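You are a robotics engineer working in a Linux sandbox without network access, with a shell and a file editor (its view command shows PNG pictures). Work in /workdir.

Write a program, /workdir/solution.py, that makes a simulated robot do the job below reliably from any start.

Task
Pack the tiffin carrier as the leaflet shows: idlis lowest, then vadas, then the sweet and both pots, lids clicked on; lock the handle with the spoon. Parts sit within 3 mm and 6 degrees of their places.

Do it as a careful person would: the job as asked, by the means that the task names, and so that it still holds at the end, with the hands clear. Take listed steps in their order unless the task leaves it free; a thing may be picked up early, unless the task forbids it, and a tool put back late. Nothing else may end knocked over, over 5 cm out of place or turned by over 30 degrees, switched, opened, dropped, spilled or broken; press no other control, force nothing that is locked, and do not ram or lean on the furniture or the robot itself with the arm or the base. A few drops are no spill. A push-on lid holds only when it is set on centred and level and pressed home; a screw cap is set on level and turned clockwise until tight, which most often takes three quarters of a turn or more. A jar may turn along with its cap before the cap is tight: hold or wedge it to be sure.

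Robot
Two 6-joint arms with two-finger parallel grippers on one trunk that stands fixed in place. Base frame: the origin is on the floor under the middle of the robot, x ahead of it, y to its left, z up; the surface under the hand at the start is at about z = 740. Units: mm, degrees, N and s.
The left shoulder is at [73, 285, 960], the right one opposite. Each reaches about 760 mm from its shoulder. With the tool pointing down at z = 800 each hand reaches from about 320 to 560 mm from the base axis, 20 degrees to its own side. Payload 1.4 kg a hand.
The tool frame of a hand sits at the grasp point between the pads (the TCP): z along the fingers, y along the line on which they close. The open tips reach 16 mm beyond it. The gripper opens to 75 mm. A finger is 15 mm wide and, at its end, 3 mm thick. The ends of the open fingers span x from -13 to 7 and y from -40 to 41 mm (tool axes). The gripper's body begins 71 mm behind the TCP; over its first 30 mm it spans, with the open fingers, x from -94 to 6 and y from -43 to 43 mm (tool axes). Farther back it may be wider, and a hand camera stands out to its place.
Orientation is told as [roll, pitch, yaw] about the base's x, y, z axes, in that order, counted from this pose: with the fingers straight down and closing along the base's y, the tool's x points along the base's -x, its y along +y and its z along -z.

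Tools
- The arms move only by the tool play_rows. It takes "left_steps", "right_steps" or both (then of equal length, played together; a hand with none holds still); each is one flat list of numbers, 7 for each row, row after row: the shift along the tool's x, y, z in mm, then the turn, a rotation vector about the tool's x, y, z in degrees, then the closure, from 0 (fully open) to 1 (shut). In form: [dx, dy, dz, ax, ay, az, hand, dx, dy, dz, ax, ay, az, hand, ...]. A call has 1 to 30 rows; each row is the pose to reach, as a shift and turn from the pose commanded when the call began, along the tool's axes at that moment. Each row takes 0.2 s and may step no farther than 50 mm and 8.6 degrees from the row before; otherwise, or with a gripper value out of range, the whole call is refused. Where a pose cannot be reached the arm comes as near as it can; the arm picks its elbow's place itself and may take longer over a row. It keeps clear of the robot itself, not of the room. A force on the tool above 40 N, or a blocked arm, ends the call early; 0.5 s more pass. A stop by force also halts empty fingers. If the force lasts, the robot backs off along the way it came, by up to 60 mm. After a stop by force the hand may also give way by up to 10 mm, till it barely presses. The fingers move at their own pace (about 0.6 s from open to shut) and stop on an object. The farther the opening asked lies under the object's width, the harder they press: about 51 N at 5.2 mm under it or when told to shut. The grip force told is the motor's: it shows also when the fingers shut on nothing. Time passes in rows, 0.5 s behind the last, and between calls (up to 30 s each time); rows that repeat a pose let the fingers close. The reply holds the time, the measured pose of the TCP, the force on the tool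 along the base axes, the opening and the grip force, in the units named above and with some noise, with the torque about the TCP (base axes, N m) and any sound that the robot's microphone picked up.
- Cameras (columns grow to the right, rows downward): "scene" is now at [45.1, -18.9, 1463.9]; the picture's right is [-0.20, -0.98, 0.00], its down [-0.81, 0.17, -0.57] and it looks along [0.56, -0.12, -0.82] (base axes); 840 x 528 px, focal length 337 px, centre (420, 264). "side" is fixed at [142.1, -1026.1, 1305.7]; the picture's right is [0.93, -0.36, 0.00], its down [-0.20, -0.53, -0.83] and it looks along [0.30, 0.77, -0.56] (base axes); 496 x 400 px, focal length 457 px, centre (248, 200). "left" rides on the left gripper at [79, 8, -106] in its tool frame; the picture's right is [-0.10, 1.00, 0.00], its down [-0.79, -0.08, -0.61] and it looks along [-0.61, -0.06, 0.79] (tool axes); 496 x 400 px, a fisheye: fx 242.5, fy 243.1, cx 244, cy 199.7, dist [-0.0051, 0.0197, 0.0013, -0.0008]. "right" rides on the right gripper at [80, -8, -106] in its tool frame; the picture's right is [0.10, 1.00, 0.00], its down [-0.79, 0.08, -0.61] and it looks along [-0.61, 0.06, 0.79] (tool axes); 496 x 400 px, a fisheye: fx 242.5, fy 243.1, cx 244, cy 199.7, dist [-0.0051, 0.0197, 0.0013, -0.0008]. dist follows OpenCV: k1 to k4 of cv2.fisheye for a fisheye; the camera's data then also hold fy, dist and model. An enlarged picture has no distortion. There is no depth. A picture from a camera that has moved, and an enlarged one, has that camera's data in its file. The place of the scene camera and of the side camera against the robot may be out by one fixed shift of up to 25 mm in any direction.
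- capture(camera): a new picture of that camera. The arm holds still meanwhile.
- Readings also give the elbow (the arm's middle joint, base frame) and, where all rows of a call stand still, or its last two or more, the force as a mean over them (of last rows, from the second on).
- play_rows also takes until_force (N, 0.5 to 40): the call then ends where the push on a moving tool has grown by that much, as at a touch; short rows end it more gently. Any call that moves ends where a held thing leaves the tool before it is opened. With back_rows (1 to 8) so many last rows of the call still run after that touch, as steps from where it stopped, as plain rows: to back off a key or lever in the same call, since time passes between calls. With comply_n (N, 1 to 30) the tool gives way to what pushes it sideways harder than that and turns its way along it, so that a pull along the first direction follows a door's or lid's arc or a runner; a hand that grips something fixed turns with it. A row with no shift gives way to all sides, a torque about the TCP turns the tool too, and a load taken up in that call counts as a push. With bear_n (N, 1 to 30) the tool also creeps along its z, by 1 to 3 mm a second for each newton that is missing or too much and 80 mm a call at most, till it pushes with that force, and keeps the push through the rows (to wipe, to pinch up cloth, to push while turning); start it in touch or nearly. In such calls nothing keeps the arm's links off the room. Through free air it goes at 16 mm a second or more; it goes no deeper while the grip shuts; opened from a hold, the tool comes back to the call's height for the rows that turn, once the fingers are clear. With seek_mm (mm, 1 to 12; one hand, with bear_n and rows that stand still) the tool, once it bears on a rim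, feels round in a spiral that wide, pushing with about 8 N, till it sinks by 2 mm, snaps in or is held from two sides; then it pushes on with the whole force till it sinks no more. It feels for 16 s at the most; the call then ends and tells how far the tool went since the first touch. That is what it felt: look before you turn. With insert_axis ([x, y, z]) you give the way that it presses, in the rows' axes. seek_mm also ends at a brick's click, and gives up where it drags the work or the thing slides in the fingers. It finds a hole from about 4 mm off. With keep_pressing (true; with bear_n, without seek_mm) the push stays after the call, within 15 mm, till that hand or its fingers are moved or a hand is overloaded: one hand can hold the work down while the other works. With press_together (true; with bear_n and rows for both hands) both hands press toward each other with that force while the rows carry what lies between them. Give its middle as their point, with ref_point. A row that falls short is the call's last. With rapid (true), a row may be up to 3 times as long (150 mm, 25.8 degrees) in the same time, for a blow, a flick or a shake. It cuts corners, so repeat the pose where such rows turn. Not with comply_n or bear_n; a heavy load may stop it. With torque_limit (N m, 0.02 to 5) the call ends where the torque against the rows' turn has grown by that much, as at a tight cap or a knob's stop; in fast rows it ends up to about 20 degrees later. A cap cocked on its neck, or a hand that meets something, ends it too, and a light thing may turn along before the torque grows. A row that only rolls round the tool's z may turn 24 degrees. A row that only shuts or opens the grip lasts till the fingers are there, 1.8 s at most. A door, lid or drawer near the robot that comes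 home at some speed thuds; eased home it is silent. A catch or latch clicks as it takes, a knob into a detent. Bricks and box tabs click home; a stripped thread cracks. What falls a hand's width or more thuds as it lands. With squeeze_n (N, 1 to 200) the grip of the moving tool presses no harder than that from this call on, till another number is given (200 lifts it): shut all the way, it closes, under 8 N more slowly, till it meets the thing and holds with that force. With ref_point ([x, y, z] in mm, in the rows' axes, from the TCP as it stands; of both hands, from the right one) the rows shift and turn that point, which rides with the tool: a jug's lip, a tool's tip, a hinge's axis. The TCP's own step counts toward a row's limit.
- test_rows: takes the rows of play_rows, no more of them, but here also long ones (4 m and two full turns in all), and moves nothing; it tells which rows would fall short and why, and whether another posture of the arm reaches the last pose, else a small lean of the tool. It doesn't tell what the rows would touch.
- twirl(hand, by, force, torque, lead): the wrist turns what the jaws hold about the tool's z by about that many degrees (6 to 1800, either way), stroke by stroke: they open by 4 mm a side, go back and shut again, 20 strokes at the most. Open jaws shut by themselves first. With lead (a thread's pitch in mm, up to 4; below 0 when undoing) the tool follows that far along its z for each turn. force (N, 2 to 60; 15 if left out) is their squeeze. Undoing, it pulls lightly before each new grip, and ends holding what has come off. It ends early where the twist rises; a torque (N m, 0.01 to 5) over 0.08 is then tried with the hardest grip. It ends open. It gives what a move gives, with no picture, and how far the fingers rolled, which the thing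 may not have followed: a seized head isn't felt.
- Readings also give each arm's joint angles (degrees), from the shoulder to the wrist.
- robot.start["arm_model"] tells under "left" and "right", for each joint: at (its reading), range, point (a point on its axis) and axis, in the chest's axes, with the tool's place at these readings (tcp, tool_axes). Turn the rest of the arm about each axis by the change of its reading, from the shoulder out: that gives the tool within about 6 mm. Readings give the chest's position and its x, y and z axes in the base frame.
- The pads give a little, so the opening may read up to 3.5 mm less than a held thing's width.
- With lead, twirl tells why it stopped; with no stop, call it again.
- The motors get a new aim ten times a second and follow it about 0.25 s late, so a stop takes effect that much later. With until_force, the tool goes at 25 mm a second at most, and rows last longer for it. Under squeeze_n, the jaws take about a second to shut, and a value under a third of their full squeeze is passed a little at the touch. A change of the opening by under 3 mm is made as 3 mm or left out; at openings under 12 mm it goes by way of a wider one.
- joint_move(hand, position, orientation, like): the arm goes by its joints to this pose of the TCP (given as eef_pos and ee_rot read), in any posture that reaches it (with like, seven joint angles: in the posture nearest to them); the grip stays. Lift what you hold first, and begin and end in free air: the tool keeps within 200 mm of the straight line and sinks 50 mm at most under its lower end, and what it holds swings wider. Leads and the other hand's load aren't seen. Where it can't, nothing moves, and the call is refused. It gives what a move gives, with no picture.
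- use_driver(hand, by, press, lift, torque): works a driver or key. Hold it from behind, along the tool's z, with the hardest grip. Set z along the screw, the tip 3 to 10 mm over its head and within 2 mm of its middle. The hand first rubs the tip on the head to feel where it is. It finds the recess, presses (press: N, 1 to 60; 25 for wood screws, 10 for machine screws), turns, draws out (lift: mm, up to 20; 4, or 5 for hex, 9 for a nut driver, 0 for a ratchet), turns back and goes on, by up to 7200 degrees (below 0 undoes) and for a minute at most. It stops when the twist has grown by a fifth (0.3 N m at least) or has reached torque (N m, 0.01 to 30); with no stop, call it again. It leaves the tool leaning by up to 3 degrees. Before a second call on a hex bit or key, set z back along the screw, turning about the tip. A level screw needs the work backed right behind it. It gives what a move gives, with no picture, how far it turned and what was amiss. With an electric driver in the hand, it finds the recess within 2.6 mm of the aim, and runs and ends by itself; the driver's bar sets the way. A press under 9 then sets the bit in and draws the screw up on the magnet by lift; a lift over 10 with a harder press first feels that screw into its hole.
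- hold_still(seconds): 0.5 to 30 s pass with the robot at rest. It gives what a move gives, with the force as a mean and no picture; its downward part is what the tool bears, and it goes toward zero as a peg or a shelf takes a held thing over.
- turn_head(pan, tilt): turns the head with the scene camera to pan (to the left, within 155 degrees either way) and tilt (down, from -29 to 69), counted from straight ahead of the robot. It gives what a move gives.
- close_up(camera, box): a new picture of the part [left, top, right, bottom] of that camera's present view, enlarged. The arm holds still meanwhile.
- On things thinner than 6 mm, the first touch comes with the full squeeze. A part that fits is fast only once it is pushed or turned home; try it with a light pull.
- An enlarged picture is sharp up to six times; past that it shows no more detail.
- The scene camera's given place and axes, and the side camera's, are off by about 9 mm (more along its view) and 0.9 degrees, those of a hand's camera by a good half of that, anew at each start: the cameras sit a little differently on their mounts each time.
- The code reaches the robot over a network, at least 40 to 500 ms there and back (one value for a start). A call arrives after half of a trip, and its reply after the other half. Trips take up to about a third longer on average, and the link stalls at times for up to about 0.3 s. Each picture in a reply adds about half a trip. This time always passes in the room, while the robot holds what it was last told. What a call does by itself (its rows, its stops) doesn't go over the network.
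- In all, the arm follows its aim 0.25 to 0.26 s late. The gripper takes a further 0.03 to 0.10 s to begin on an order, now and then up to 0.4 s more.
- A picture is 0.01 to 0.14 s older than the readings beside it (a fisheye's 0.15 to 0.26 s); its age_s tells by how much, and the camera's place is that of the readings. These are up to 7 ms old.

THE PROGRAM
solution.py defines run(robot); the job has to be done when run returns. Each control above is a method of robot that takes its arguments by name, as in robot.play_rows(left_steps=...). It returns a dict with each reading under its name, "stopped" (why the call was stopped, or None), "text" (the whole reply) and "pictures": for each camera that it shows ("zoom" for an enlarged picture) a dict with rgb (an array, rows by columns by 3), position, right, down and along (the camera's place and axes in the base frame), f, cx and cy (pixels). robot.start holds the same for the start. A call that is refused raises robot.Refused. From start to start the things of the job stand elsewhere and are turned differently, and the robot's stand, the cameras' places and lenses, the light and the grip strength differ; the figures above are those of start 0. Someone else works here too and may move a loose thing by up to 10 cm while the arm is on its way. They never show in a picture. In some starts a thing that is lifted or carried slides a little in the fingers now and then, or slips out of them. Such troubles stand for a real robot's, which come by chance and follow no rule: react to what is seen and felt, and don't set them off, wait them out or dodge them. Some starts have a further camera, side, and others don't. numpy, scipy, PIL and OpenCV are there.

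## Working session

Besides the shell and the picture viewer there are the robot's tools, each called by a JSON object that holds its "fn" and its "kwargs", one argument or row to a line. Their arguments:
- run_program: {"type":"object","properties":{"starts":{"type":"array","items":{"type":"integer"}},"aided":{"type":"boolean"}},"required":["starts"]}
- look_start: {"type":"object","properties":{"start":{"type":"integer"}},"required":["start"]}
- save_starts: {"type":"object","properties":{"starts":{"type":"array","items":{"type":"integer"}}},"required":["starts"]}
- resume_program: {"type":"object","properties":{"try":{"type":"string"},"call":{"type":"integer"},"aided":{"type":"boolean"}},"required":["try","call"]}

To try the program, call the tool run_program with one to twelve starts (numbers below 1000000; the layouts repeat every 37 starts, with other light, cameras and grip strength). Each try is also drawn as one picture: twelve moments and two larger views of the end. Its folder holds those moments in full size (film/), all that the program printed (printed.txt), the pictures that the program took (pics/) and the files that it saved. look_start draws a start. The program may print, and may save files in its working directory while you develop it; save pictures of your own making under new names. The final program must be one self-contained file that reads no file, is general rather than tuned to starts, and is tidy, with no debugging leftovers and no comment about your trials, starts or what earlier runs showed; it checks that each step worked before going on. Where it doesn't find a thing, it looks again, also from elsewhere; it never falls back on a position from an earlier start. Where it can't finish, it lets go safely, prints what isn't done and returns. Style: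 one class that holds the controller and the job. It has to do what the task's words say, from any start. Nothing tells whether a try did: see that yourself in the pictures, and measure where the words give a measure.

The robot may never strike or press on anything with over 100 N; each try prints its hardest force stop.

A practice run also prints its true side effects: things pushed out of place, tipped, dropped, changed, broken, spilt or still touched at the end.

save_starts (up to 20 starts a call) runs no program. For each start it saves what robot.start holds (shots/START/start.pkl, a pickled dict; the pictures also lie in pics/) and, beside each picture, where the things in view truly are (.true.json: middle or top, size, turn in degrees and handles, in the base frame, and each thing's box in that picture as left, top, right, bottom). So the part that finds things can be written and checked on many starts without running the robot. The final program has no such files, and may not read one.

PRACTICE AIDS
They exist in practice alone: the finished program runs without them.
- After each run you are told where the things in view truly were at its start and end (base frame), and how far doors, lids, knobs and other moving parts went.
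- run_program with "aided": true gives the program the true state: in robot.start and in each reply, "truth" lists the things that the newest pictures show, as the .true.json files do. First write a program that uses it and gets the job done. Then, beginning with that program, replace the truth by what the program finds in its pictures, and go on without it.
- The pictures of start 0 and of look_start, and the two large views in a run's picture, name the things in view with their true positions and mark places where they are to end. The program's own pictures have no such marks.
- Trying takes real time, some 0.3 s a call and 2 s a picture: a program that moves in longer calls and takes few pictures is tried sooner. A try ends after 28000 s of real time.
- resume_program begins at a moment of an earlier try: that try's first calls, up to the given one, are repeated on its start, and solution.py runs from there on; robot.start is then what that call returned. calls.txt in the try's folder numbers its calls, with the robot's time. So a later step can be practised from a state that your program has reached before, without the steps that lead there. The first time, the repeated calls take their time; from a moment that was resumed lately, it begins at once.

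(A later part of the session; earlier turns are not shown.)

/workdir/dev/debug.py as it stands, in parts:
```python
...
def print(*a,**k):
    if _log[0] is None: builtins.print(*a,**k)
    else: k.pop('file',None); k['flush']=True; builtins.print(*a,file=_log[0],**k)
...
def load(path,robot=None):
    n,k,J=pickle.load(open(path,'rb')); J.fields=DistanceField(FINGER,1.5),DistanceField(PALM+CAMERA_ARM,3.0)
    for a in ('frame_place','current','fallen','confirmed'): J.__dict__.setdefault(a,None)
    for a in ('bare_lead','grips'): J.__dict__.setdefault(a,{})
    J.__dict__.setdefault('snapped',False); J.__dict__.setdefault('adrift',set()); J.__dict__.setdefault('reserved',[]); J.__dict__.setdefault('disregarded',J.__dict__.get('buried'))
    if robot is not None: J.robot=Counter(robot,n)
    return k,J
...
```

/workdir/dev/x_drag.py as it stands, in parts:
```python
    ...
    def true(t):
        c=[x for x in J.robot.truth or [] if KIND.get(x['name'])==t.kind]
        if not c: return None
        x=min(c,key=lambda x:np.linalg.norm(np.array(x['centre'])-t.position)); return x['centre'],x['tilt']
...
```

View /workdir/runs/028_start1/film.png

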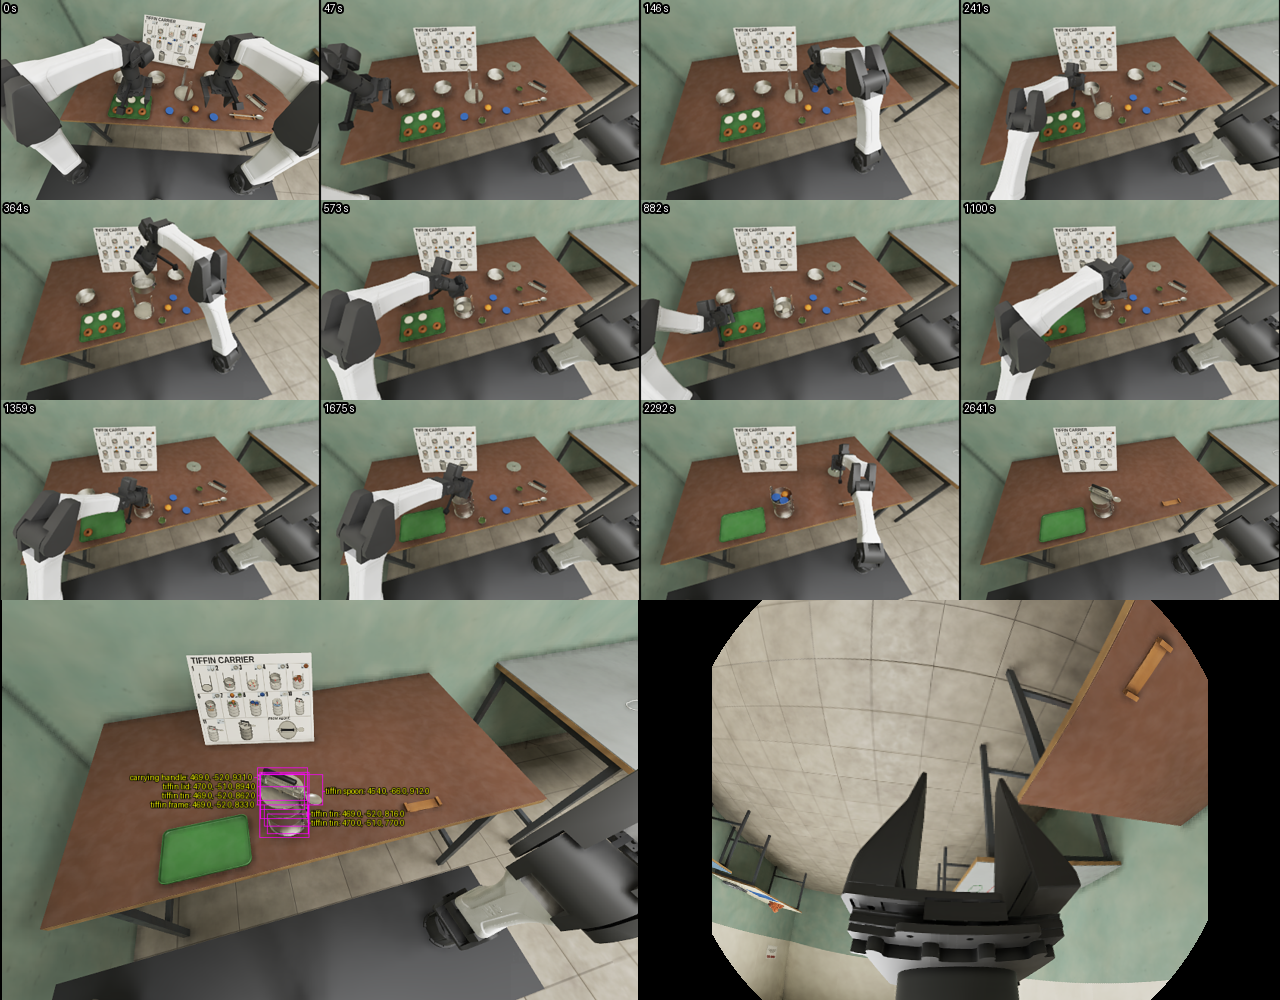

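```bash
cd /workdir; sed -n '/#303 taken/,/#324 NOTE push/p' runs/028_start6/log.txt | cut -c1-150; echo; sed -n '/#400 taken/,/#465 taken/p' runs/028_start6/log.txt | grep -v " s [a-z]*[0-9] ok" | cut -c1-150
```

```text
  #303 taken True in hand off [-0.4 -0.0 -0.8 -0.1 -0.1 -0.3]
      #304 travel left to [-45 564 -130 -7 32 -8] miss 48.5
      ~305 l tin1 ok2 sc 0.60 sh 0.87 su 1 ch [-0.7 -0.5 0.7 0.1 -0.0 -0.2] pr [2.2 1.9 1.6]
      ~305 l idli1 ok2 sc 0.60 sh 0.58 su 0 ch [0.3 -0.1 -0.1 -0.1 -0.1 -0.1] pr [1.1 0.3 0.6]
      ~305 l idli0 ok1 sc 0.65 sh 0.70 su 3 ch [-0.2 -0.4 -0.0 -0.1 0.1 -0.0] pr [0.3 0.2 0.5]
      #307 reach left 3.0>1.7 in 1 off [0.7 -0.1 2.6] lead [0.4 -1.0 2.6 -0.1 -0.3 -0.1] F [1.3 0.1 -0.9]
      ~308 l tin1 ok1 sc 0.72 sh 0.73 su 1 ch [-0.7 0.3 0.4 0.1 -0.0 -0.0] pr [1.0 1.3 1.2]
      ~308 l idli1 ok2 sc 0.50 sh 0.85 su 9 ch [0.3 -0.5 -0.9 -0.3 0.8 -0.1] pr [1.1 0.4 0.6]
      ~308 l idli0 ok1 sc 0.75 sh 0.55 su 2 ch [-0.1 -0.3 -0.0 -0.1 0.0 -0.3] pr [0.3 0.2 0.4]
      #309 reach left 3.0>1.0 in 1 off [0.6 -0.6 0.5] lead [0.7 -1.3 2.9 -0.3 -0.3 -0.2] F [0.3 0.1 -0.1]
      #311 reach left 4.4>0.7 in 1 off [0.5 -0.1 0.6] lead [1.0 -1.4 3.2 -0.3 -0.4 -0.0] F [-0.3 0.0 -0.4]
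      ~312 l tin1 ok1 sc 0.69 sh 0.73 su 1 ch [-0.6 0.4 0.1 0.1 -0.0 0.0] pr [0.8 1.0 1.0]
      ~312 l idli1 ok2 sc 0.66 sh 0.43 su 3 ch [5.7 -2.5 -3.0 -2.2 1.0 0.7] pr [1.0 0.4 0.6]
      ~312 l idli0 ok2 sc 0.71 sh 0.36 su 1 ch [-1.7 -0.0 0.1 0.0 0.0 0.4] pr [0.4 0.2 0.3]
      #313 reach left 6.9>0.9 in 1 off [-0.7 0.3 -0.9] lead [0.6 -1.3 2.7 -0.4 -0.3 -0.1] F [-0.2 1.1 -0.4]
      ~314 l tin1 ok1 sc 0.69 sh 0.75 su 1 ch [0.5 0.4 -0.0 0.1 -0.0 -0.1] pr [0.7 0.8 0.9]
      ~314 l idli1 ok2 sc 0.54 sh 0.79 su 1 ch [0.3 0.1 -0.2 -0.4 0.3 0.4] pr [2.2 0.6 1.2]
      ~314 l idli0 ok1 sc 0.67 sh 0.35 su 0 ch [-0.2 0.1 0.1 0.0 0.0 -0.8] pr [0.8 0.4 0.4]
      #315 reach left 1.6>0.8 in 1 off [0.1 -0.2 -1.3] lead [0.7 -1.4 1.9 -0.3 -0.4 -0.1] F [-0.2 0.1 -0.9]
      #318 reach left 7.4>1.6 in 3 off [-0.3 -1.3 1.5] lead [0.0 -1.9 2.2 -0.3 -0.3 -0.1] F [2.1 -1.2 -1.2]
   #319 NOTE seat [-0.17 -0.67 -1.44]
      #320 gap left 52 {} -> 51.2 F 0.2
      #323 travel left to [-52 491 -72 -79 -5 26] miss 2.3
      ~324 l tin1 ok1 sc 0.63 sh 0.92 su 1 ch [1.5 0.7 0.4 0.1 -0.1 -0.1] pr [2.4 2.1 1.8]
      ~324 l idli1 ok2 sc 0.49 sh 0.91 su 6 ch [-5.0 1.8 0.0 0.0 -0.0 -0.3] pr [2.6 2.0 0.5]
      ~324 l idli0 ok2 sc 0.57 sh 0.88 su 0 ch [0.3 0.2 -0.0 -0.0 -0.0 -0.0] pr [1.2 1.1 0.5]
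   #324 NOTE idli off [-13.70 26.07 -0.00] [0.00 0.00 0.00]
   #324 NOTE push [-22.19 4.19 0.00] 4.15 -12.00 [47.00 -12.00] -8.00

  #400 taken True in hand off [-1.0 -0.1 -0.9 -0.2 0.2 -0.1]
      #402 travel left to [-44 575 -132 1 42 0] miss 54.9
      ~403 l tin1 ok1 sc 0.73 sh 0.65 su 1 ch [0.1 1.1 0.3 0.1 -0.0 0.1] pr [2.1 1.9 1.7]
      ~403 l idli2 REJ2 sc 0.45 sh 0.61 su 3 ch [7.3 -0.6 -2.7 -0.9 -2.4 0.9] pr [1.8 0.9 1.1]
      ~403 l idli0 ok2 sc 0.69 sh 0.35 su 1 ch [-1.0 -0.4 0.1 0.0 0.0 -1.3] pr [0.3 0.2 0.4]
      ~403 l idli1 ok1 sc 0.65 sh 0.47 su 1 ch [0.3 -0.1 -0.0 -0.0 -0.0 0.1] pr [0.3 0.2 0.4]
      #405 reach left 3.4>1.4 in 1 off [0.4 -1.1 1.2] lead [0.7 -1.4 1.8 -0.1 -0.3 0.0] F [0.7 -0.6 0.4]
      ~406 l tin1 ok1 sc 0.78 sh 0.75 su 1 ch [-0.8 0.2 0.6 0.1 0.1 0.0] pr [1.1 1.3 1.3]
      ~406 l idli2 REJ2 sc 0.54 sh 0.60 su 3 ch [7.0 -0.8 -2.5 -2.1 -2.0 -0.2] pr [1.8 0.9 1.2]
      ~406 l idli0 ok1 sc 0.72 sh 0.44 su 0 ch [-0.0 -0.0 0.0 -0.0 0.0 0.0] pr [0.5 0.2 0.4]
      ~406 l idli1 ok1 sc 0.70 sh 0.50 su 1 ch [0.1 0.2 -0.1 0.0 -0.0 0.1] pr [0.4 0.2 0.3]
      #407 reach left 1.7>0.9 in 1 off [-0.5 -0.4 1.1] lead [0.5 -1.7 2.5 -0.2 -0.4 -0.0] F [-0.8 -0.1 -0.8]
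      #409 reach left 4.0>0.5 in 1 off [0.4 0.2 0.5] lead [0.7 -1.5 2.8 -0.2 -0.4 0.0] F [-0.1 -0.1 -0.4]
      ~410 l tin1 ok2 sc 0.59 sh 0.74 su 2 ch [-0.7 0.2 0.0 -0.0 -0.1 0.0] pr [0.7 0.9 1.0]
      ~410 l idli2 REJ2 sc 0.53 sh 0.43 su 3 ch [7.1 -0.2 -2.5 -0.1 -1.5 0.3] pr [1.8 1.0 1.2]
      #411 reach left 7.3>0.7 in 1 off [0.4 -0.2 0.6] lead [1.0 -1.7 3.1 -0.2 -0.4 0.1] F [0.9 -0.7 -1.2]
   #412 NOTE seat [-0.10 -0.21 0.34]
      #413 gap left 52 {} -> 51.6 F 0.0
      #416 travel left to [-52 491 -72 -79 -5 26] miss 3.9
      ~417 l tin1 ok1 sc 0.70 sh 0.92 su 0 ch [0.7 0.6 0.3 0.1 -0.0 -0.1] pr [2.4 2.1 1.7]
      ~417 l idli2 REJ2 sc 0.32 sh 0.90 su 1 ch [-1.5 -2.0 -0.0 -0.0 0.0 -1.0] pr [2.6 2.1 0.4]
      ~417 l idli0 ok2 sc 0.56 sh 0.79 su 1 ch [0.8 0.4 -0.0 -0.0 0.0 -0.0] pr [1.1 1.0 0.5]
      ~417 l idli1 ok2 sc 0.59 sh 1.00 su 2 ch [0.0 0.3 0.0 0.0 -0.0 -0.0] pr [1.0 1.0 0.4]
   TROUBLE the idli does not lie in the tin as it should @ <module>/run/debug_run/attempt/put_in/check_tin
the third idli: the idli does not lie in the tin as it should
  #417 RECOVER 2
   TRUE in frame: frame[0.0 0.0 93.0]y0t0 tin[0.7 0.7 30.0]y0t0 idli[1.1 31.1 21.0]y9t0 idli[24.2 -15.7 21.0]y21t0 idli[-24.0 -19.7 21.0]y48t0
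      #420 travel left to [70 255 50 0 16 0] miss 2.6
      #424 travel left to [-52 491 -72 -79 -5 26] miss 2.4
      ~425 l tin1 ok1 sc 0.70 sh 0.92 su 1 ch [1.2 0.8 0.4 0.1 -0.1 -0.2] pr [2.0 1.7 1.7]
      ~425 l idli2 ok2 sc 0.61 sh 0.36 su 10 ch [9.9 -1.3 -11.4 -7.6 3.6 -1.5] pr [12.0 12.0 5.0]
      #427 travel left to [70 255 50 0 16 0] miss 3.0
      #448 travel left to [-52 491 -72 -79 -5 26] miss 3.6
      ~449 l tin1 ok1 sc 0.69 sh 0.92 su 1 ch [1.2 0.6 0.2 0.1 -0.1 -0.1] pr [2.0 1.7 1.7]
      ~449 l idli2 ok2 sc 0.57 sh 0.34 su 2 ch [1.3 0.1 -1.8 -1.8 -3.8 -0.7] pr [2.2 1.1 2.8]
      ~449 l idli0 ok2 sc 0.57 sh 0.80 su 0 ch [0.1 0.0 0.0 -0.0 0.0 0.1] pr [1.0 1.0 0.5]
      ~449 l idli1 ok2 sc 0.61 sh 0.95 su 1 ch [-0.0 0.0 0.0 -0.0 -0.0 -0.0] pr [1.1 1.0 0.4]
   #449 NOTE idli off [1.78 10.45 -0.00]
  #449 TAKE idli2 right tilt 38 side 4 room 4/30 at [487 -112 737]
      #451 travel left to [70 255 50 0 16 0] miss 1.6
      #452 gap right 54 {} -> 54.6 F 0.0
      #454 travel right to [23 465 -168 30 29 5] miss 4.7
      ~455 r idli2 REJ2 sc 0.76 sh 0.08 su 10 ch [-4.9 5.5 -4.1 2.0 -1.2 5.1] pr [1.5 2.4 2.6]
      #458 reach right 11.4>2.6 in 3 off [-0.7 -1.6 -3.1] lead [-2.5 -3.3 -4.4 -0.7 0.6 -0.4] F [-0.7 0.0 1.1]
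      ~459 r idli2 REJ2 sc 0.58 sh 0.16 su 3 ch [-2.1 3.1 -1.9 2.4 -0.7 0.5] pr [1.5 2.4 2.6]
      #462 reach right 14.0>3.0 in 3 off [1.3 -2.1 -2.5] lead [0.4 -5.0 -8.0 -1.7 -0.4 -0.6] F [-1.4 -0.1 2.8]
      #463 gap right 46 {'squeeze_n': 200} -> 46.8 F 6.6
      ~465 r idli2 REJ2 sc 0.19 sh 0.65 su 12 ch [4.4 0.8 14.9 1.3 -4.8 -1.2] pr [1.9 1.5 2.5]
  #465 taken True in hand off [-1.1 -0.8 -1.8 -1.7 0.5 -0.3]
```

```bash
cd /workdir; cat dev/see.py; python dev/see.py 028_start6 312 403 410 324 417 425 c3; cat src/d_match.py
```

```text
import sys,glob,os
from PIL import Image,ImageDraw
d=sorted(glob.glob(f'/workdir/runs/{sys.argv[1]}*'))[0]; ns=[]
have=sorted(int(os.path.basename(f)[:-4]) for f in glob.glob(d+'/dbg/*.jpg'))
cols=4; sc=1.
for a in sys.argv[2:]:
    if a[0]=='c': cols=int(a[1:])
    elif a[0]=='s': sc=float(a[1:])
    elif '-' in a: lo,hi=map(int,a.split('-')); ns+=[n for n in have if lo<=n<=hi]
    else: ns.append(int(a))
ims=[Image.open(f'{d}/dbg/{n}.jpg') for n in ns]
ims=[i.resize((int(i.width*sc),int(i.height*sc)),Image.LANCZOS) for i in ims]
w=max(i.width for i in ims);h=max(i.height for i in ims);cols=min(cols,len(ims))
M=Image.new('RGB',(w*cols,h*((len(ims)+cols-1)//cols)))
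for k,(n,i) in enumerate(zip(ns,ims)):
    ImageDraw.Draw(i).text((3,3),str(n),fill=(255,255,0)); M.paste(i,((k%cols)*w,(k//cols)*h))
M.save('/tmp/m.png'); print(ns)
[312, 403, 410, 324, 417, 425]


# ---------------------------------------------------------------- matching outlines to pictures

def smoothed(picture):
    return dict(picture, image=cv2.GaussianBlur(picture["rgb"].astype(np.float32), (0, 0), 0.8))


def outline_points(shape, eye, count):
    """Points on a shape's outline as seen from eye: places, tangents, outward ways, tones, weights."""
    edges = shape.edges
    facing = (unit(eye - edges[:, :3]) * edges[:, 9:12]).sum(1)
    rows = [edges[(facing > 0.1) | ~edges[:, 9:12].any(1)]]
    for corners, tone, weight in shape.bodies:
        rays = corners - eye
        sight = unit(rays.mean(0))
        across = unit(np.cross(sight, (0.3, 0.5, 0.1)))
        flat = np.c_[rays @ across, rays @ np.cross(sight, across)] / np.maximum(rays @ sight, 1)[:, None]
        ring = corners[cv2.convexHull((flat * 1000).astype(np.float32), returnPoints=False)[:, 0]]
        ends = np.roll(ring, -1, axis=0)
        outward = unit(np.cross(ends - ring, ring - eye))
        outward *= np.sign(((ring - corners.mean(0)) * outward).sum(1))[:, None]
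        rows.append(np.c_[ring, ends, outward, np.tile(np.r_[0, 0, 0, tone, weight], (len(ring), 1))])
    rows = np.vstack(rows)
    if not len(rows):
        rows = edges
    ways = rows[:, 3:6] - rows[:, :3]
    lengths = np.linalg.norm(np.cross(ways, unit(rows[:, :3] - eye)), axis=1) * rows[:, 15] + 1e-6
    total = np.cumsum(lengths)
    at = (np.arange(count) + 0.5) / count * total[-1]
    i = np.searchsorted(total, at)
    share = 1 - (total[i] - at) / lengths[i]
    return np.c_[rows[i, :3] + share[:, None] * ways[i], unit(ways[i]), rows[i, 6:9], rows[i, 12:]]


def hides(solids, points):
    """Which of the solids (an array of half-space sets) stands before which point, all in a camera's axes."""
    solids = np.reshape(solids, (-1, PLANES, 4)).astype(np.float32)
    slope = (solids[..., :3].reshape(-1, 3) @ points.T.astype(np.float32)).reshape(-1, PLANES, len(points)) + 1e-6
    cut = -solids[..., 3:] / slope
    enters, leaves = np.where(slope < 0, cut, 0).max(1), np.where(slope > 0, cut, 1).min(1)
    return np.minimum(leaves, 1 - 3 / np.linalg.norm(points, axis=1)) > enters


def outline_in_view(lens, shape, T, solids, count):
    """The visible outline of a shape at pose T in the camera's axes; solids are in these axes too."""
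    rows = outline_points(shape, inverse(T)[:3, 3], count)
    points = moved(T, rows[:, :3])
    pixels = project(lens, points)
    height, width = lens["rgb"].shape[:2]
    seen = (pixels > 3).all(1) & (pixels < (width - 3, height - 3)).all(1) & (points[:, 2] > 15)
    if lens.get("model") == "fisheye":
        seen &= np.hypot(pixels[:, 0] - lens["cx"], pixels[:, 1] - lens["cy"]) < 1.08 * lens["f"]
    seen &= ~hides(solids, points).any(0)
    rows, points, pixels = rows[seen], points[seen], pixels[seen]
    slopes = np.stack([project(lens, points + 0.01 * axis) - pixels for axis in T[:3, :3].T], 2) * 100
    tangents = unit(np.einsum("nij,nj->ni", slopes, rows[:, 3:6]))
    normals = tangents[:, ::-1] * [1, -1]
    normals *= np.where(np.einsum("ni,nij,nj->n", normals, slopes, rows[:, 6:9]) < 0, -1, 1)[:, None]
    motion = np.concatenate([slopes, np.cross(rows[:, None, :3], slopes) * DEG], 2)
    return SimpleNamespace(points=rows[:, :3], pixels=pixels, normals=normals, tangents=tangents,
                           tones=rows[:, 9:12], off_tone=shape.off_tone, motion=motion, share=len(rows) / count,
                           jacobian=np.einsum("ni,nij->nj", normals, motion),
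                           scale=lens["f"] / np.linalg.norm(points, axis=1).mean() if len(rows) else 1.0)


def contrasts(fall, line, pick=slice(None)):
    """How much the colour falls off (fall is (n, m, 3)) as expected and in any way, each with its worth."""
    tones = line.tones[pick]
    return ((np.einsum("nmc,nc->nm", fall, tones), 1.0),
            (0.5 * np.linalg.norm(fall, axis=2), np.where(tones.any(1), line.off_tone, 1.0)[:, None]))


def edge_candidates(image, line, reach, keep=4):
    """For each outline point the best edges along its normal: their offsets and strengths."""
    offsets = np.arange(-reach - 2, reach + 3.0)
    rays = line.pixels[:, None] + offsets[None, :, None] * line.normals[:, None]
    profile = sum(sample(image, rays + k * line.tangents[:, None]) for k in (-1.5, 0, 1.5)) / 3
    strength, fine = 0, 0
    for g, worth in contrasts(-np.gradient(profile, axis=1), line):
        before, here, after = g[:, 1:-3], g[:, 2:-2], g[:, 3:-1]
        peak = worth * ((here >= before) & (here > after) & (here > 0.8)) * here ** 2 / (here ** 2 + 12.0)
        shift = 0.5 * (after - before) / np.maximum(2 * here - before - after, 1e-6)
        strength, fine = np.maximum(peak, strength), np.where(peak > strength, offsets[2:-2] + shift, fine)
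    best = np.argsort(-strength * (1.5 - np.abs(fine) / (reach + 1)), axis=1)[:, :keep]
    return np.take_along_axis(fine, best, 1), np.take_along_axis(strength, best, 1)


def likely_shifts(image, line, spread, keep):
    """Shifts of the whole outline in the picture, within three sigmas, where it fits best."""
    reach = 3 * np.sqrt(np.linalg.eigvalsh(spread)[-1])
    step = max(1.5, reach / 16)
    steps = np.arange(-np.ceil(reach / step), np.ceil(reach / step) + 1) * step
    shifts = np.stack(np.meshgrid(steps, steps), 2).reshape(-1, 2)
    smooth = cv2.GaussianBlur(image, (0, 0), 0.4 * step)
    pick = slice(None, None, max(1, len(line.pixels) // 90))
    at, across = line.pixels[pick, None] + shifts, 0.6 * step * line.normals[pick, None]
    fall = sample(smooth, at - across) - sample(smooth, at + across)
    score = np.max([worth * g / (np.abs(g) + 12) for g, worth in contrasts(fall, line, pick)], axis=0).mean(0)
    score -= 0.006 * np.einsum("ni,ij,nj->n", shifts, np.linalg.inv(spread), shifts)
    grid = score.reshape(len(steps), -1)
    peaks = np.flatnonzero(grid == ndimage.maximum_filter(grid, 3))
    peaks = peaks[np.argsort(-score[peaks])][:keep]
    return shifts[peaks], step


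def refine(lens, shape, T, prior, solids, change, width, count):
    """Fits a small change of the pose T to the edges, from a first guess that is good to width pixels.

    A seventh unknown lets the whole outline grow a little, as glare and shade make it do.
    """
    stiffness = np.linalg.inv(np.pad(prior, (0, 1)) + np.diag([0] * 6 + [shape.growth ** 2]))
    change = np.r_[change, 0]
    for stage in range(3):
        line = outline_in_view(lens, shape, T @ from_vector(change), solids, count)
        if len(line.pixels) < 12:
            return None
        finest = max(0.7, 0.22 * line.scale)
        width = max(width, finest)
        offsets, strengths = edge_candidates(lens["image"], line, int(2.5 * width + 3))
        noise = (0.4 + 0.16 * line.scale) ** 2 * max(1, len(offsets) / 16)
        start, J = change * ([1] * 6 + [0]), np.c_[line.jacobian, np.full(len(offsets), line.scale)]
        for sigma in np.geomspace(width, finest if stage == 2 else max(finest, width / 2.5), 7):
            misses = offsets - (J @ (change - start))[:, None]
            odds = strengths * np.exp(-0.5 * (misses / sigma) ** 2)
            shares = odds / (odds.sum(1, keepdims=True) + 0.15)
            H = (J.T * shares.sum(1)) @ J / noise
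            change = change + np.linalg.solve(H + stiffness, J.T @ (shares * misses).sum(1) / noise - stiffness @ change)
        width = sigma
    support = (strengths * np.exp(-0.5 * (misses / (1.5 * finest)) ** 2)).max(1)
    return SimpleNamespace(change=change[:6], score=support.mean(), line=line, support=support,
                           information=H[:6, :6] - np.outer(H[6, :6], H[6, :6]) / (H[6, 6] + stiffness[6, 6]),
                           surprise=change @ stiffness @ change)


def glance(lens, shape, T):
    """How well a shape fits just as it is posed."""
    line = outline_in_view(lens, shape, T, (), 220)
    if len(line.pixels) < 12:
        return 0.0
    offsets, strengths = edge_candidates(lens["image"], line, int(3 * line.scale) + 2)
    return (strengths * np.exp(-0.5 * (offsets / (0.5 + line.scale)) ** 2)).max(1).mean()


def match(lens, shape, T, prior, solids, count=220):
    """The best fit of a shape near the pose T (camera's axes), given that pose's covariance."""
    if len(solids):
        outline = moved(T, outline_points(shape, inverse(T)[:3, 3], 60)[:, :3])
        solids = solids[hides(solids - [0, 0, 0, 6], outline).any(1)]
    line = outline_in_view(lens, shape, T, solids, count)
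    if len(line.pixels) < 12:
        return None
    motion = line.motion.mean(0)
    spread = motion @ prior @ motion.T + 0.5 * np.eye(2)
    gain = prior @ motion.T @ np.linalg.inv(spread)
    rest = np.einsum("ni,ij,nj->n", line.jacobian, prior - gain @ motion @ prior, line.jacobian)
    shifts, step = likely_shifts(lens["image"], line, spread, 3)
    width = min(np.sqrt(rest.mean() + 0.5 * step ** 2), 14)
    fits = [refine(lens, shape, T, prior, solids, gain @ shift, width, count) for shift in shifts]
    return max(filter(None, fits), key=lambda fit: fit.score - 0.006 * fit.surprise, default=None)
```

View /tmp/m.png

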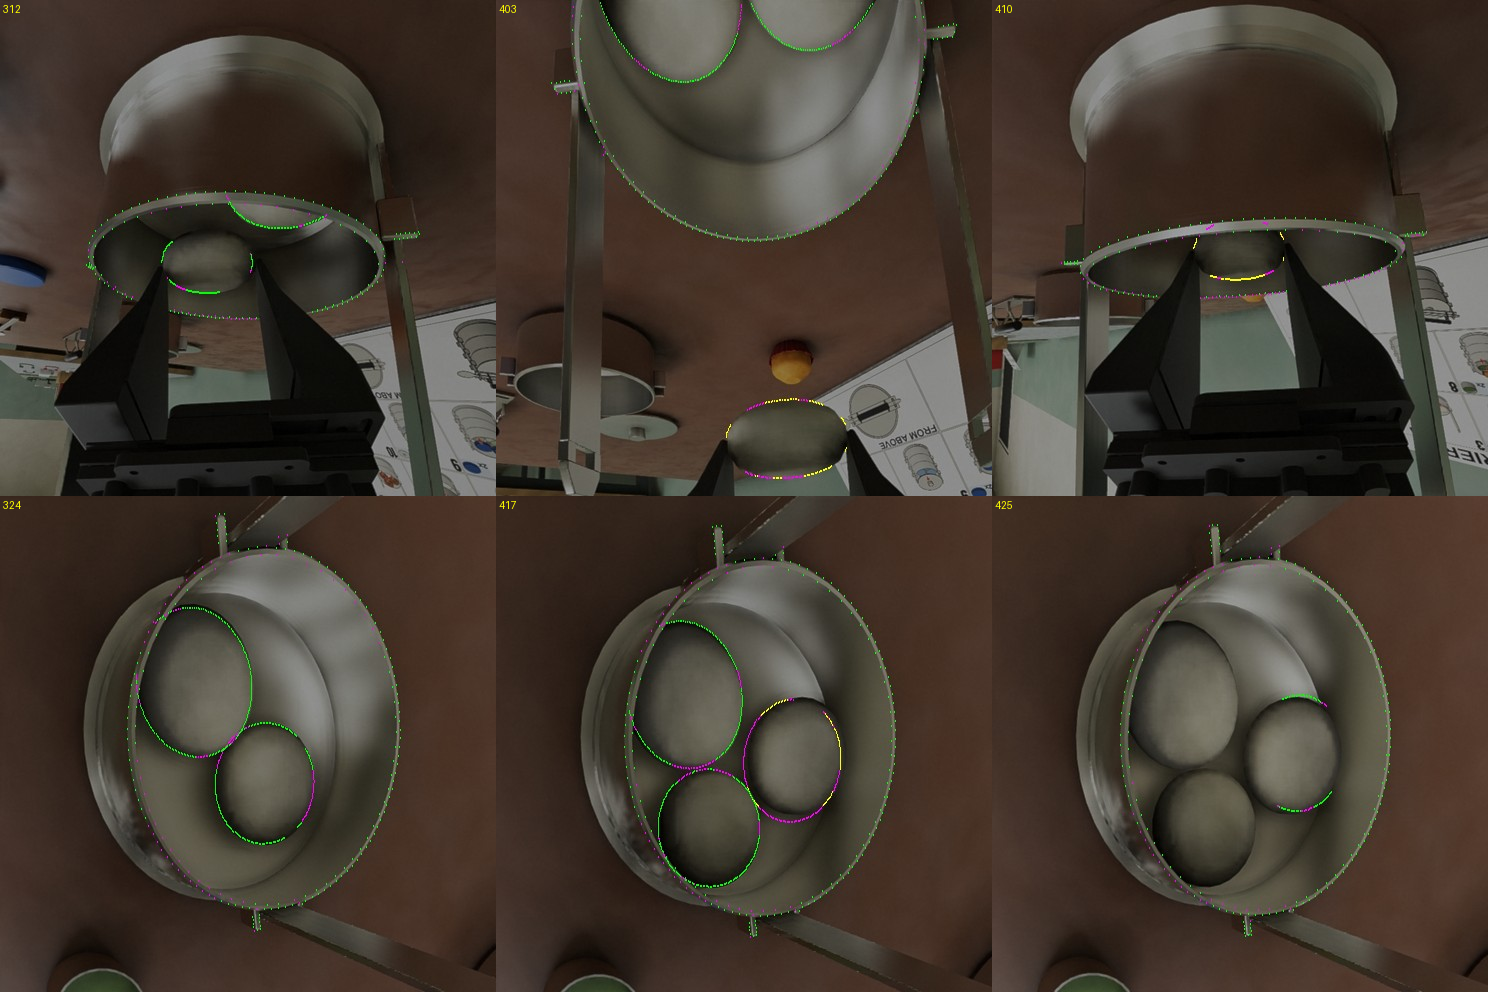

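```bash
cd /workdir; python - <<'E'
import json,glob,collections
S=collections.defaultdict(list)
for f in sorted(glob.glob('shots/*/pics/*scene.true.json')+glob.glob('shots/*/*scene.true.json')):
    d=json.load(open(f)); L=d if isinstance(d,list) else d.get('things',d)
    print(f.split('/')[1],[ (t['name'][:4],t['size']) for t in L if t['name'] in('idli','vada','laddoo sweet')])
E
grep -h "squeeze_n': 200} -> 4" runs/028_start6/log.txt runs/028_start1/log.txt | cut -c1-80
```

```text
0 [('idli', [48.0, 48.0, 22.0]), ('vada', [48.0, 48.0, 21.0]), ('idli', [48.0, 48.0, 22.0]), ('vada', [48.0, 48.0, 21.0]), ('idli', [48.0, 48.0, 22.0]), ('vada', [48.0, 48.0, 21.0]), ('ladd', [47.0, 47.0, 36.0])]
1 [('idli', [48.0, 48.0, 22.0]), ('vada', [48.0, 48.0, 21.0]), ('idli', [48.0, 48.0, 22.0]), ('vada', [48.0, 48.0, 21.0]), ('idli', [48.0, 48.0, 22.0]), ('vada', [48.0, 48.0, 21.0]), ('ladd', [47.0, 47.0, 36.0])]
10 [('idli', [48.0, 48.0, 22.0]), ('vada', [48.0, 48.0, 21.0]), ('idli', [48.0, 48.0, 22.0]), ('vada', [48.0, 48.0, 21.0]), ('idli', [48.0, 48.0, 22.0]), ('vada', [48.0, 48.0, 21.0]), ('ladd', [47.0, 47.0, 36.0])]
11 [('idli', [48.0, 48.0, 22.0]), ('vada', [48.0, 48.0, 21.0]), ('idli', [48.0, 48.0, 22.0]), ('vada', [48.0, 48.0, 21.0]), ('idli', [48.0, 48.0, 22.0]), ('vada', [48.0, 48.0, 21.0]), ('ladd', [47.0, 47.0, 36.0])]
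12 [('idli', [48.0, 48.0, 22.0]), ('vada', [48.0, 48.0, 21.0]), ('idli', [48.0, 48.0, 22.0]), ('vada', [48.0, 48.0, 21.0]), ('idli', [48.0, 48.0, 22.0]), ('vada', [48.0, 48.0, 21.0]), ('ladd', [47.0, 47.0, 36.0])]
13 [('idli', [48.0, 48.0, 22.0]), ('vada', [48.0, 48.0, 21.0]), ('idli', [48.0, 48.0, 22.0]), ('vada', [48.0, 48.0, 21.0]), ('idli', [48.0, 48.0, 22.0]), ('vada', [48.0, 48.0, 21.0]), ('ladd', [47.0, 47.0, 36.0])]
14 [('idli', [48.0, 48.0, 22.0]), ('vada', [48.0, 48.0, 21.0]), ('idli', [48.0, 48.0, 22.0]), ('vada', [48.0, 48.0, 21.0]), ('idli', [48.0, 48.0, 22.0]), ('vada', [48.0, 48.0, 21.0]), ('ladd', [47.0, 47.0, 36.0])]
15 [('idli', [48.0, 48.0, 22.0]), ('vada', [48.0, 48.0, 21.0]), ('idli', [48.0, 48.0, 22.0]), ('vada', [48.0, 48.0, 21.0]), ('idli', [48.0, 48.0, 22.0]), ('vada', [48.0, 48.0, 21.0]), ('ladd', [47.0, 47.0, 36.0])]
16 [('idli', [48.0, 48.0, 22.0]), ('vada', [48.0, 48.0, 21.0]), ('idli', [48.0, 48.0, 22.0]), ('vada', [48.0, 48.0, 21.0]), ('idli', [48.0, 48.0, 22.0]), ('vada', [48.0, 48.0, 21.0]), ('ladd', [47.0, 47.0, 36.0])]
17 [('idli', [48.0, 48.0, 22.0]), ('vada', [48.0, 48.0, 21.0]), ('idli', [48.0, 48.0, 22.0]), ('vada', [48.0, 48.0, 21.0]), ('idli', [48.0, 48.0, 22.0]), ('vada', [48.0, 48.0, 21.0]), ('ladd', [47.0, 47.0, 36.0])]
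18 [('idli', [48.0, 48.0, 22.0]), ('vada', [48.0, 48.0, 21.0]), ('idli', [48.0, 48.0, 22.0]), ('vada', [48.0, 48.0, 21.0]), ('idli', [48.0, 48.0, 22.0]), ('vada', [48.0, 48.0, 21.0]), ('ladd', [47.0, 47.0, 36.0])]
19 [('idli', [48.0, 48.0, 22.0]), ('vada', [48.0, 48.0, 21.0]), ('idli', [48.0, 48.0, 22.0]), ('vada', [48.0, 48.0, 21.0]), ('idli', [48.0, 48.0, 22.0]), ('vada', [48.0, 48.0, 21.0]), ('ladd', [47.0, 47.0, 36.0])]
2 [('idli', [48.0, 48.0, 22.0]), ('vada', [48.0, 48.0, 21.0]), ('idli', [48.0, 48.0, 22.0]), ('vada', [48.0, 48.0, 21.0]), ('idli', [48.0, 48.0, 22.0]), ('vada', [48.0, 48.0, 21.0]), ('ladd', [47.0, 47.0, 36.0])]
3 [('idli', [48.0, 48.0, 22.0]), ('vada', [48.0, 48.0, 21.0]), ('idli', [48.0, 48.0, 22.0]), ('vada', [48.0, 48.0, 21.0]), ('idli', [48.0, 48.0, 22.0]), ('vada', [48.0, 48.0, 21.0]), ('ladd', [47.0, 47.0, 36.0])]
4 [('idli', [48.0, 48.0, 22.0]), ('vada', [48.0, 48.0, 21.0]), ('idli', [48.0, 48.0, 22.0]), ('vada', [48.0, 48.0, 21.0]), ('idli', [48.0, 48.0, 22.0]), ('vada', [48.0, 48.0, 21.0]), ('ladd', [47.0, 47.0, 36.0])]
5 [('idli', [48.0, 48.0, 22.0]), ('vada', [48.0, 48.0, 21.0]), ('idli', [48.0, 48.0, 22.0]), ('vada', [48.0, 48.0, 21.0]), ('idli', [48.0, 48.0, 22.0]), ('vada', [48.0, 48.0, 21.0]), ('ladd', [47.0, 47.0, 36.0])]
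6 [('idli', [48.0, 48.0, 22.0]), ('vada', [48.0, 48.0, 21.0]), ('idli', [48.0, 48.0, 22.0]), ('vada', [48.0, 48.0, 21.0]), ('idli', [48.0, 48.0, 22.0]), ('vada', [48.0, 48.0, 21.0]), ('ladd', [47.0, 47.0, 36.0])]
7 [('idli', [48.0, 48.0, 22.0]), ('vada', [48.0, 48.0, 21.0]), ('idli', [48.0, 48.0, 22.0]), ('vada', [48.0, 48.0, 21.0]), ('idli', [48.0, 48.0, 22.0]), ('vada', [48.0, 48.0, 21.0]), ('ladd', [47.0, 47.0, 36.0])]
8 [('idli', [48.0, 48.0, 22.0]), ('vada', [48.0, 48.0, 21.0]), ('idli', [48.0, 48.0, 22.0]), ('vada', [48.0, 48.0, 21.0]), ('idli', [48.0, 48.0, 22.0]), ('vada', [48.0, 48.0, 21.0]), ('ladd', [47.0, 47.0, 36.0])]
9 [('idli', [48.0, 48.0, 22.0]), ('vada', [48.0, 48.0, 21.0]), ('idli', [48.0, 48.0, 22.0]), ('vada', [48.0, 48.0, 21.0]), ('idli', [48.0, 48.0, 22.0]), ('vada', [48.0, 48.0, 21.0]), ('ladd', [47.0, 47.0, 36.0])]
      #202 gap left 46 {'squeeze_n': 200} -> 46.1 F 3.6
      #301 gap left 46 {'squeeze_n': 200} -> 46.3 F 2.3
      #392 gap left 46 {'squeeze_n': 200} -> 46.1 F 0.0
      #394 gap left 45 {'squeeze_n': 200} -> 45.1 F 0.1
      #396 gap left 44 {'squeeze_n': 200} -> 44.2 F 0.3
      #398 gap left 44 {'squeeze_n': 200} -> 43.6 F 2.3
      #463 gap right 46 {'squeeze_n': 200} -> 46.8 F 6.6
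      #198 gap left 46 {'squeeze_n': 200} -> 44.4 F 10.5
      #268 gap left 46 {'squeeze_n': 200} -> 45.6 F 6.1
      #362 gap left 46 {'squeeze_n': 200} -> 46.3 F 3.6
      #426 gap left 46 {'squeeze_n': 200} -> 45.6 F 6.3
      #507 gap left 46 {'squeeze_n': 200} -> 46.3 F 4.1
      #586 gap left 46 {'squeeze_n': 200} -> 45.1 F 7.0
      #667 gap left 46 {'squeeze_n': 200} -> 45.6 F 11.6
```

```bash
cd /workdir; sed -n '/#383 TAKE/,/#400 taken/p' runs/028_start6/log.txt | cut -c1-150; python dev/see.py 028_start6 384-400 294-303 c4 s0.75
```

```text
  #383 TAKE idli2 left tilt 42 side 0 room 14/7 at [396 262 744]
      #384 gap left 64 {} -> 64.0 F 0.1
      #386 travel left to [-6 330 -162 -4 42 0] miss 2.5
      ~387 l idli2 ok1 sc 0.64 sh 0.97 su 2 ch [-1.6 1.5 -1.1 0.1 0.4 0.7] pr [1.8 1.4 1.4]
      #388 reach left 10.5>1.6 in 1 off [-0.9 1.0 -1.1] lead [-0.6 -0.1 1.1 0.1 -0.0 0.2] F [0.6 -0.3 -0.4]
      ~389 l idli2 ok2 sc 0.62 sh 0.98 su 1 ch [-0.8 0.1 -0.3 -0.0 0.3 -0.2] pr [1.2 0.5 0.8]
      #391 reach left 13.0>1.0 in 2 off [-0.6 -0.6 -0.7] lead [0.5 -0.8 1.1 0.1 -0.2 0.0] F [-0.5 0.2 -0.7]
      #392 gap left 46 {'squeeze_n': 200} -> 46.1 F 0.0
      #393 gap left 51 {} -> 51.1 F 0.1
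      #394 gap left 45 {'squeeze_n': 200} -> 45.1 F 0.1
      #395 gap left 51 {} -> 51.1 F 0.0
      #396 gap left 44 {'squeeze_n': 200} -> 44.2 F 0.3
      #397 gap left 51 {} -> 50.2 F 0.1
      #398 gap left 44 {'squeeze_n': 200} -> 43.6 F 2.3
      ~400 l idli2 REJ2 sc 0.54 sh 0.62 su 4 ch [7.7 -0.1 -2.9 0.5 -3.3 0.6] pr [1.8 0.9 1.1]
  #400 taken True in hand off [-1.0 -0.1 -0.9 -0.2 0.2 -0.1]
[387, 389, 400, 295, 297, 303]
```

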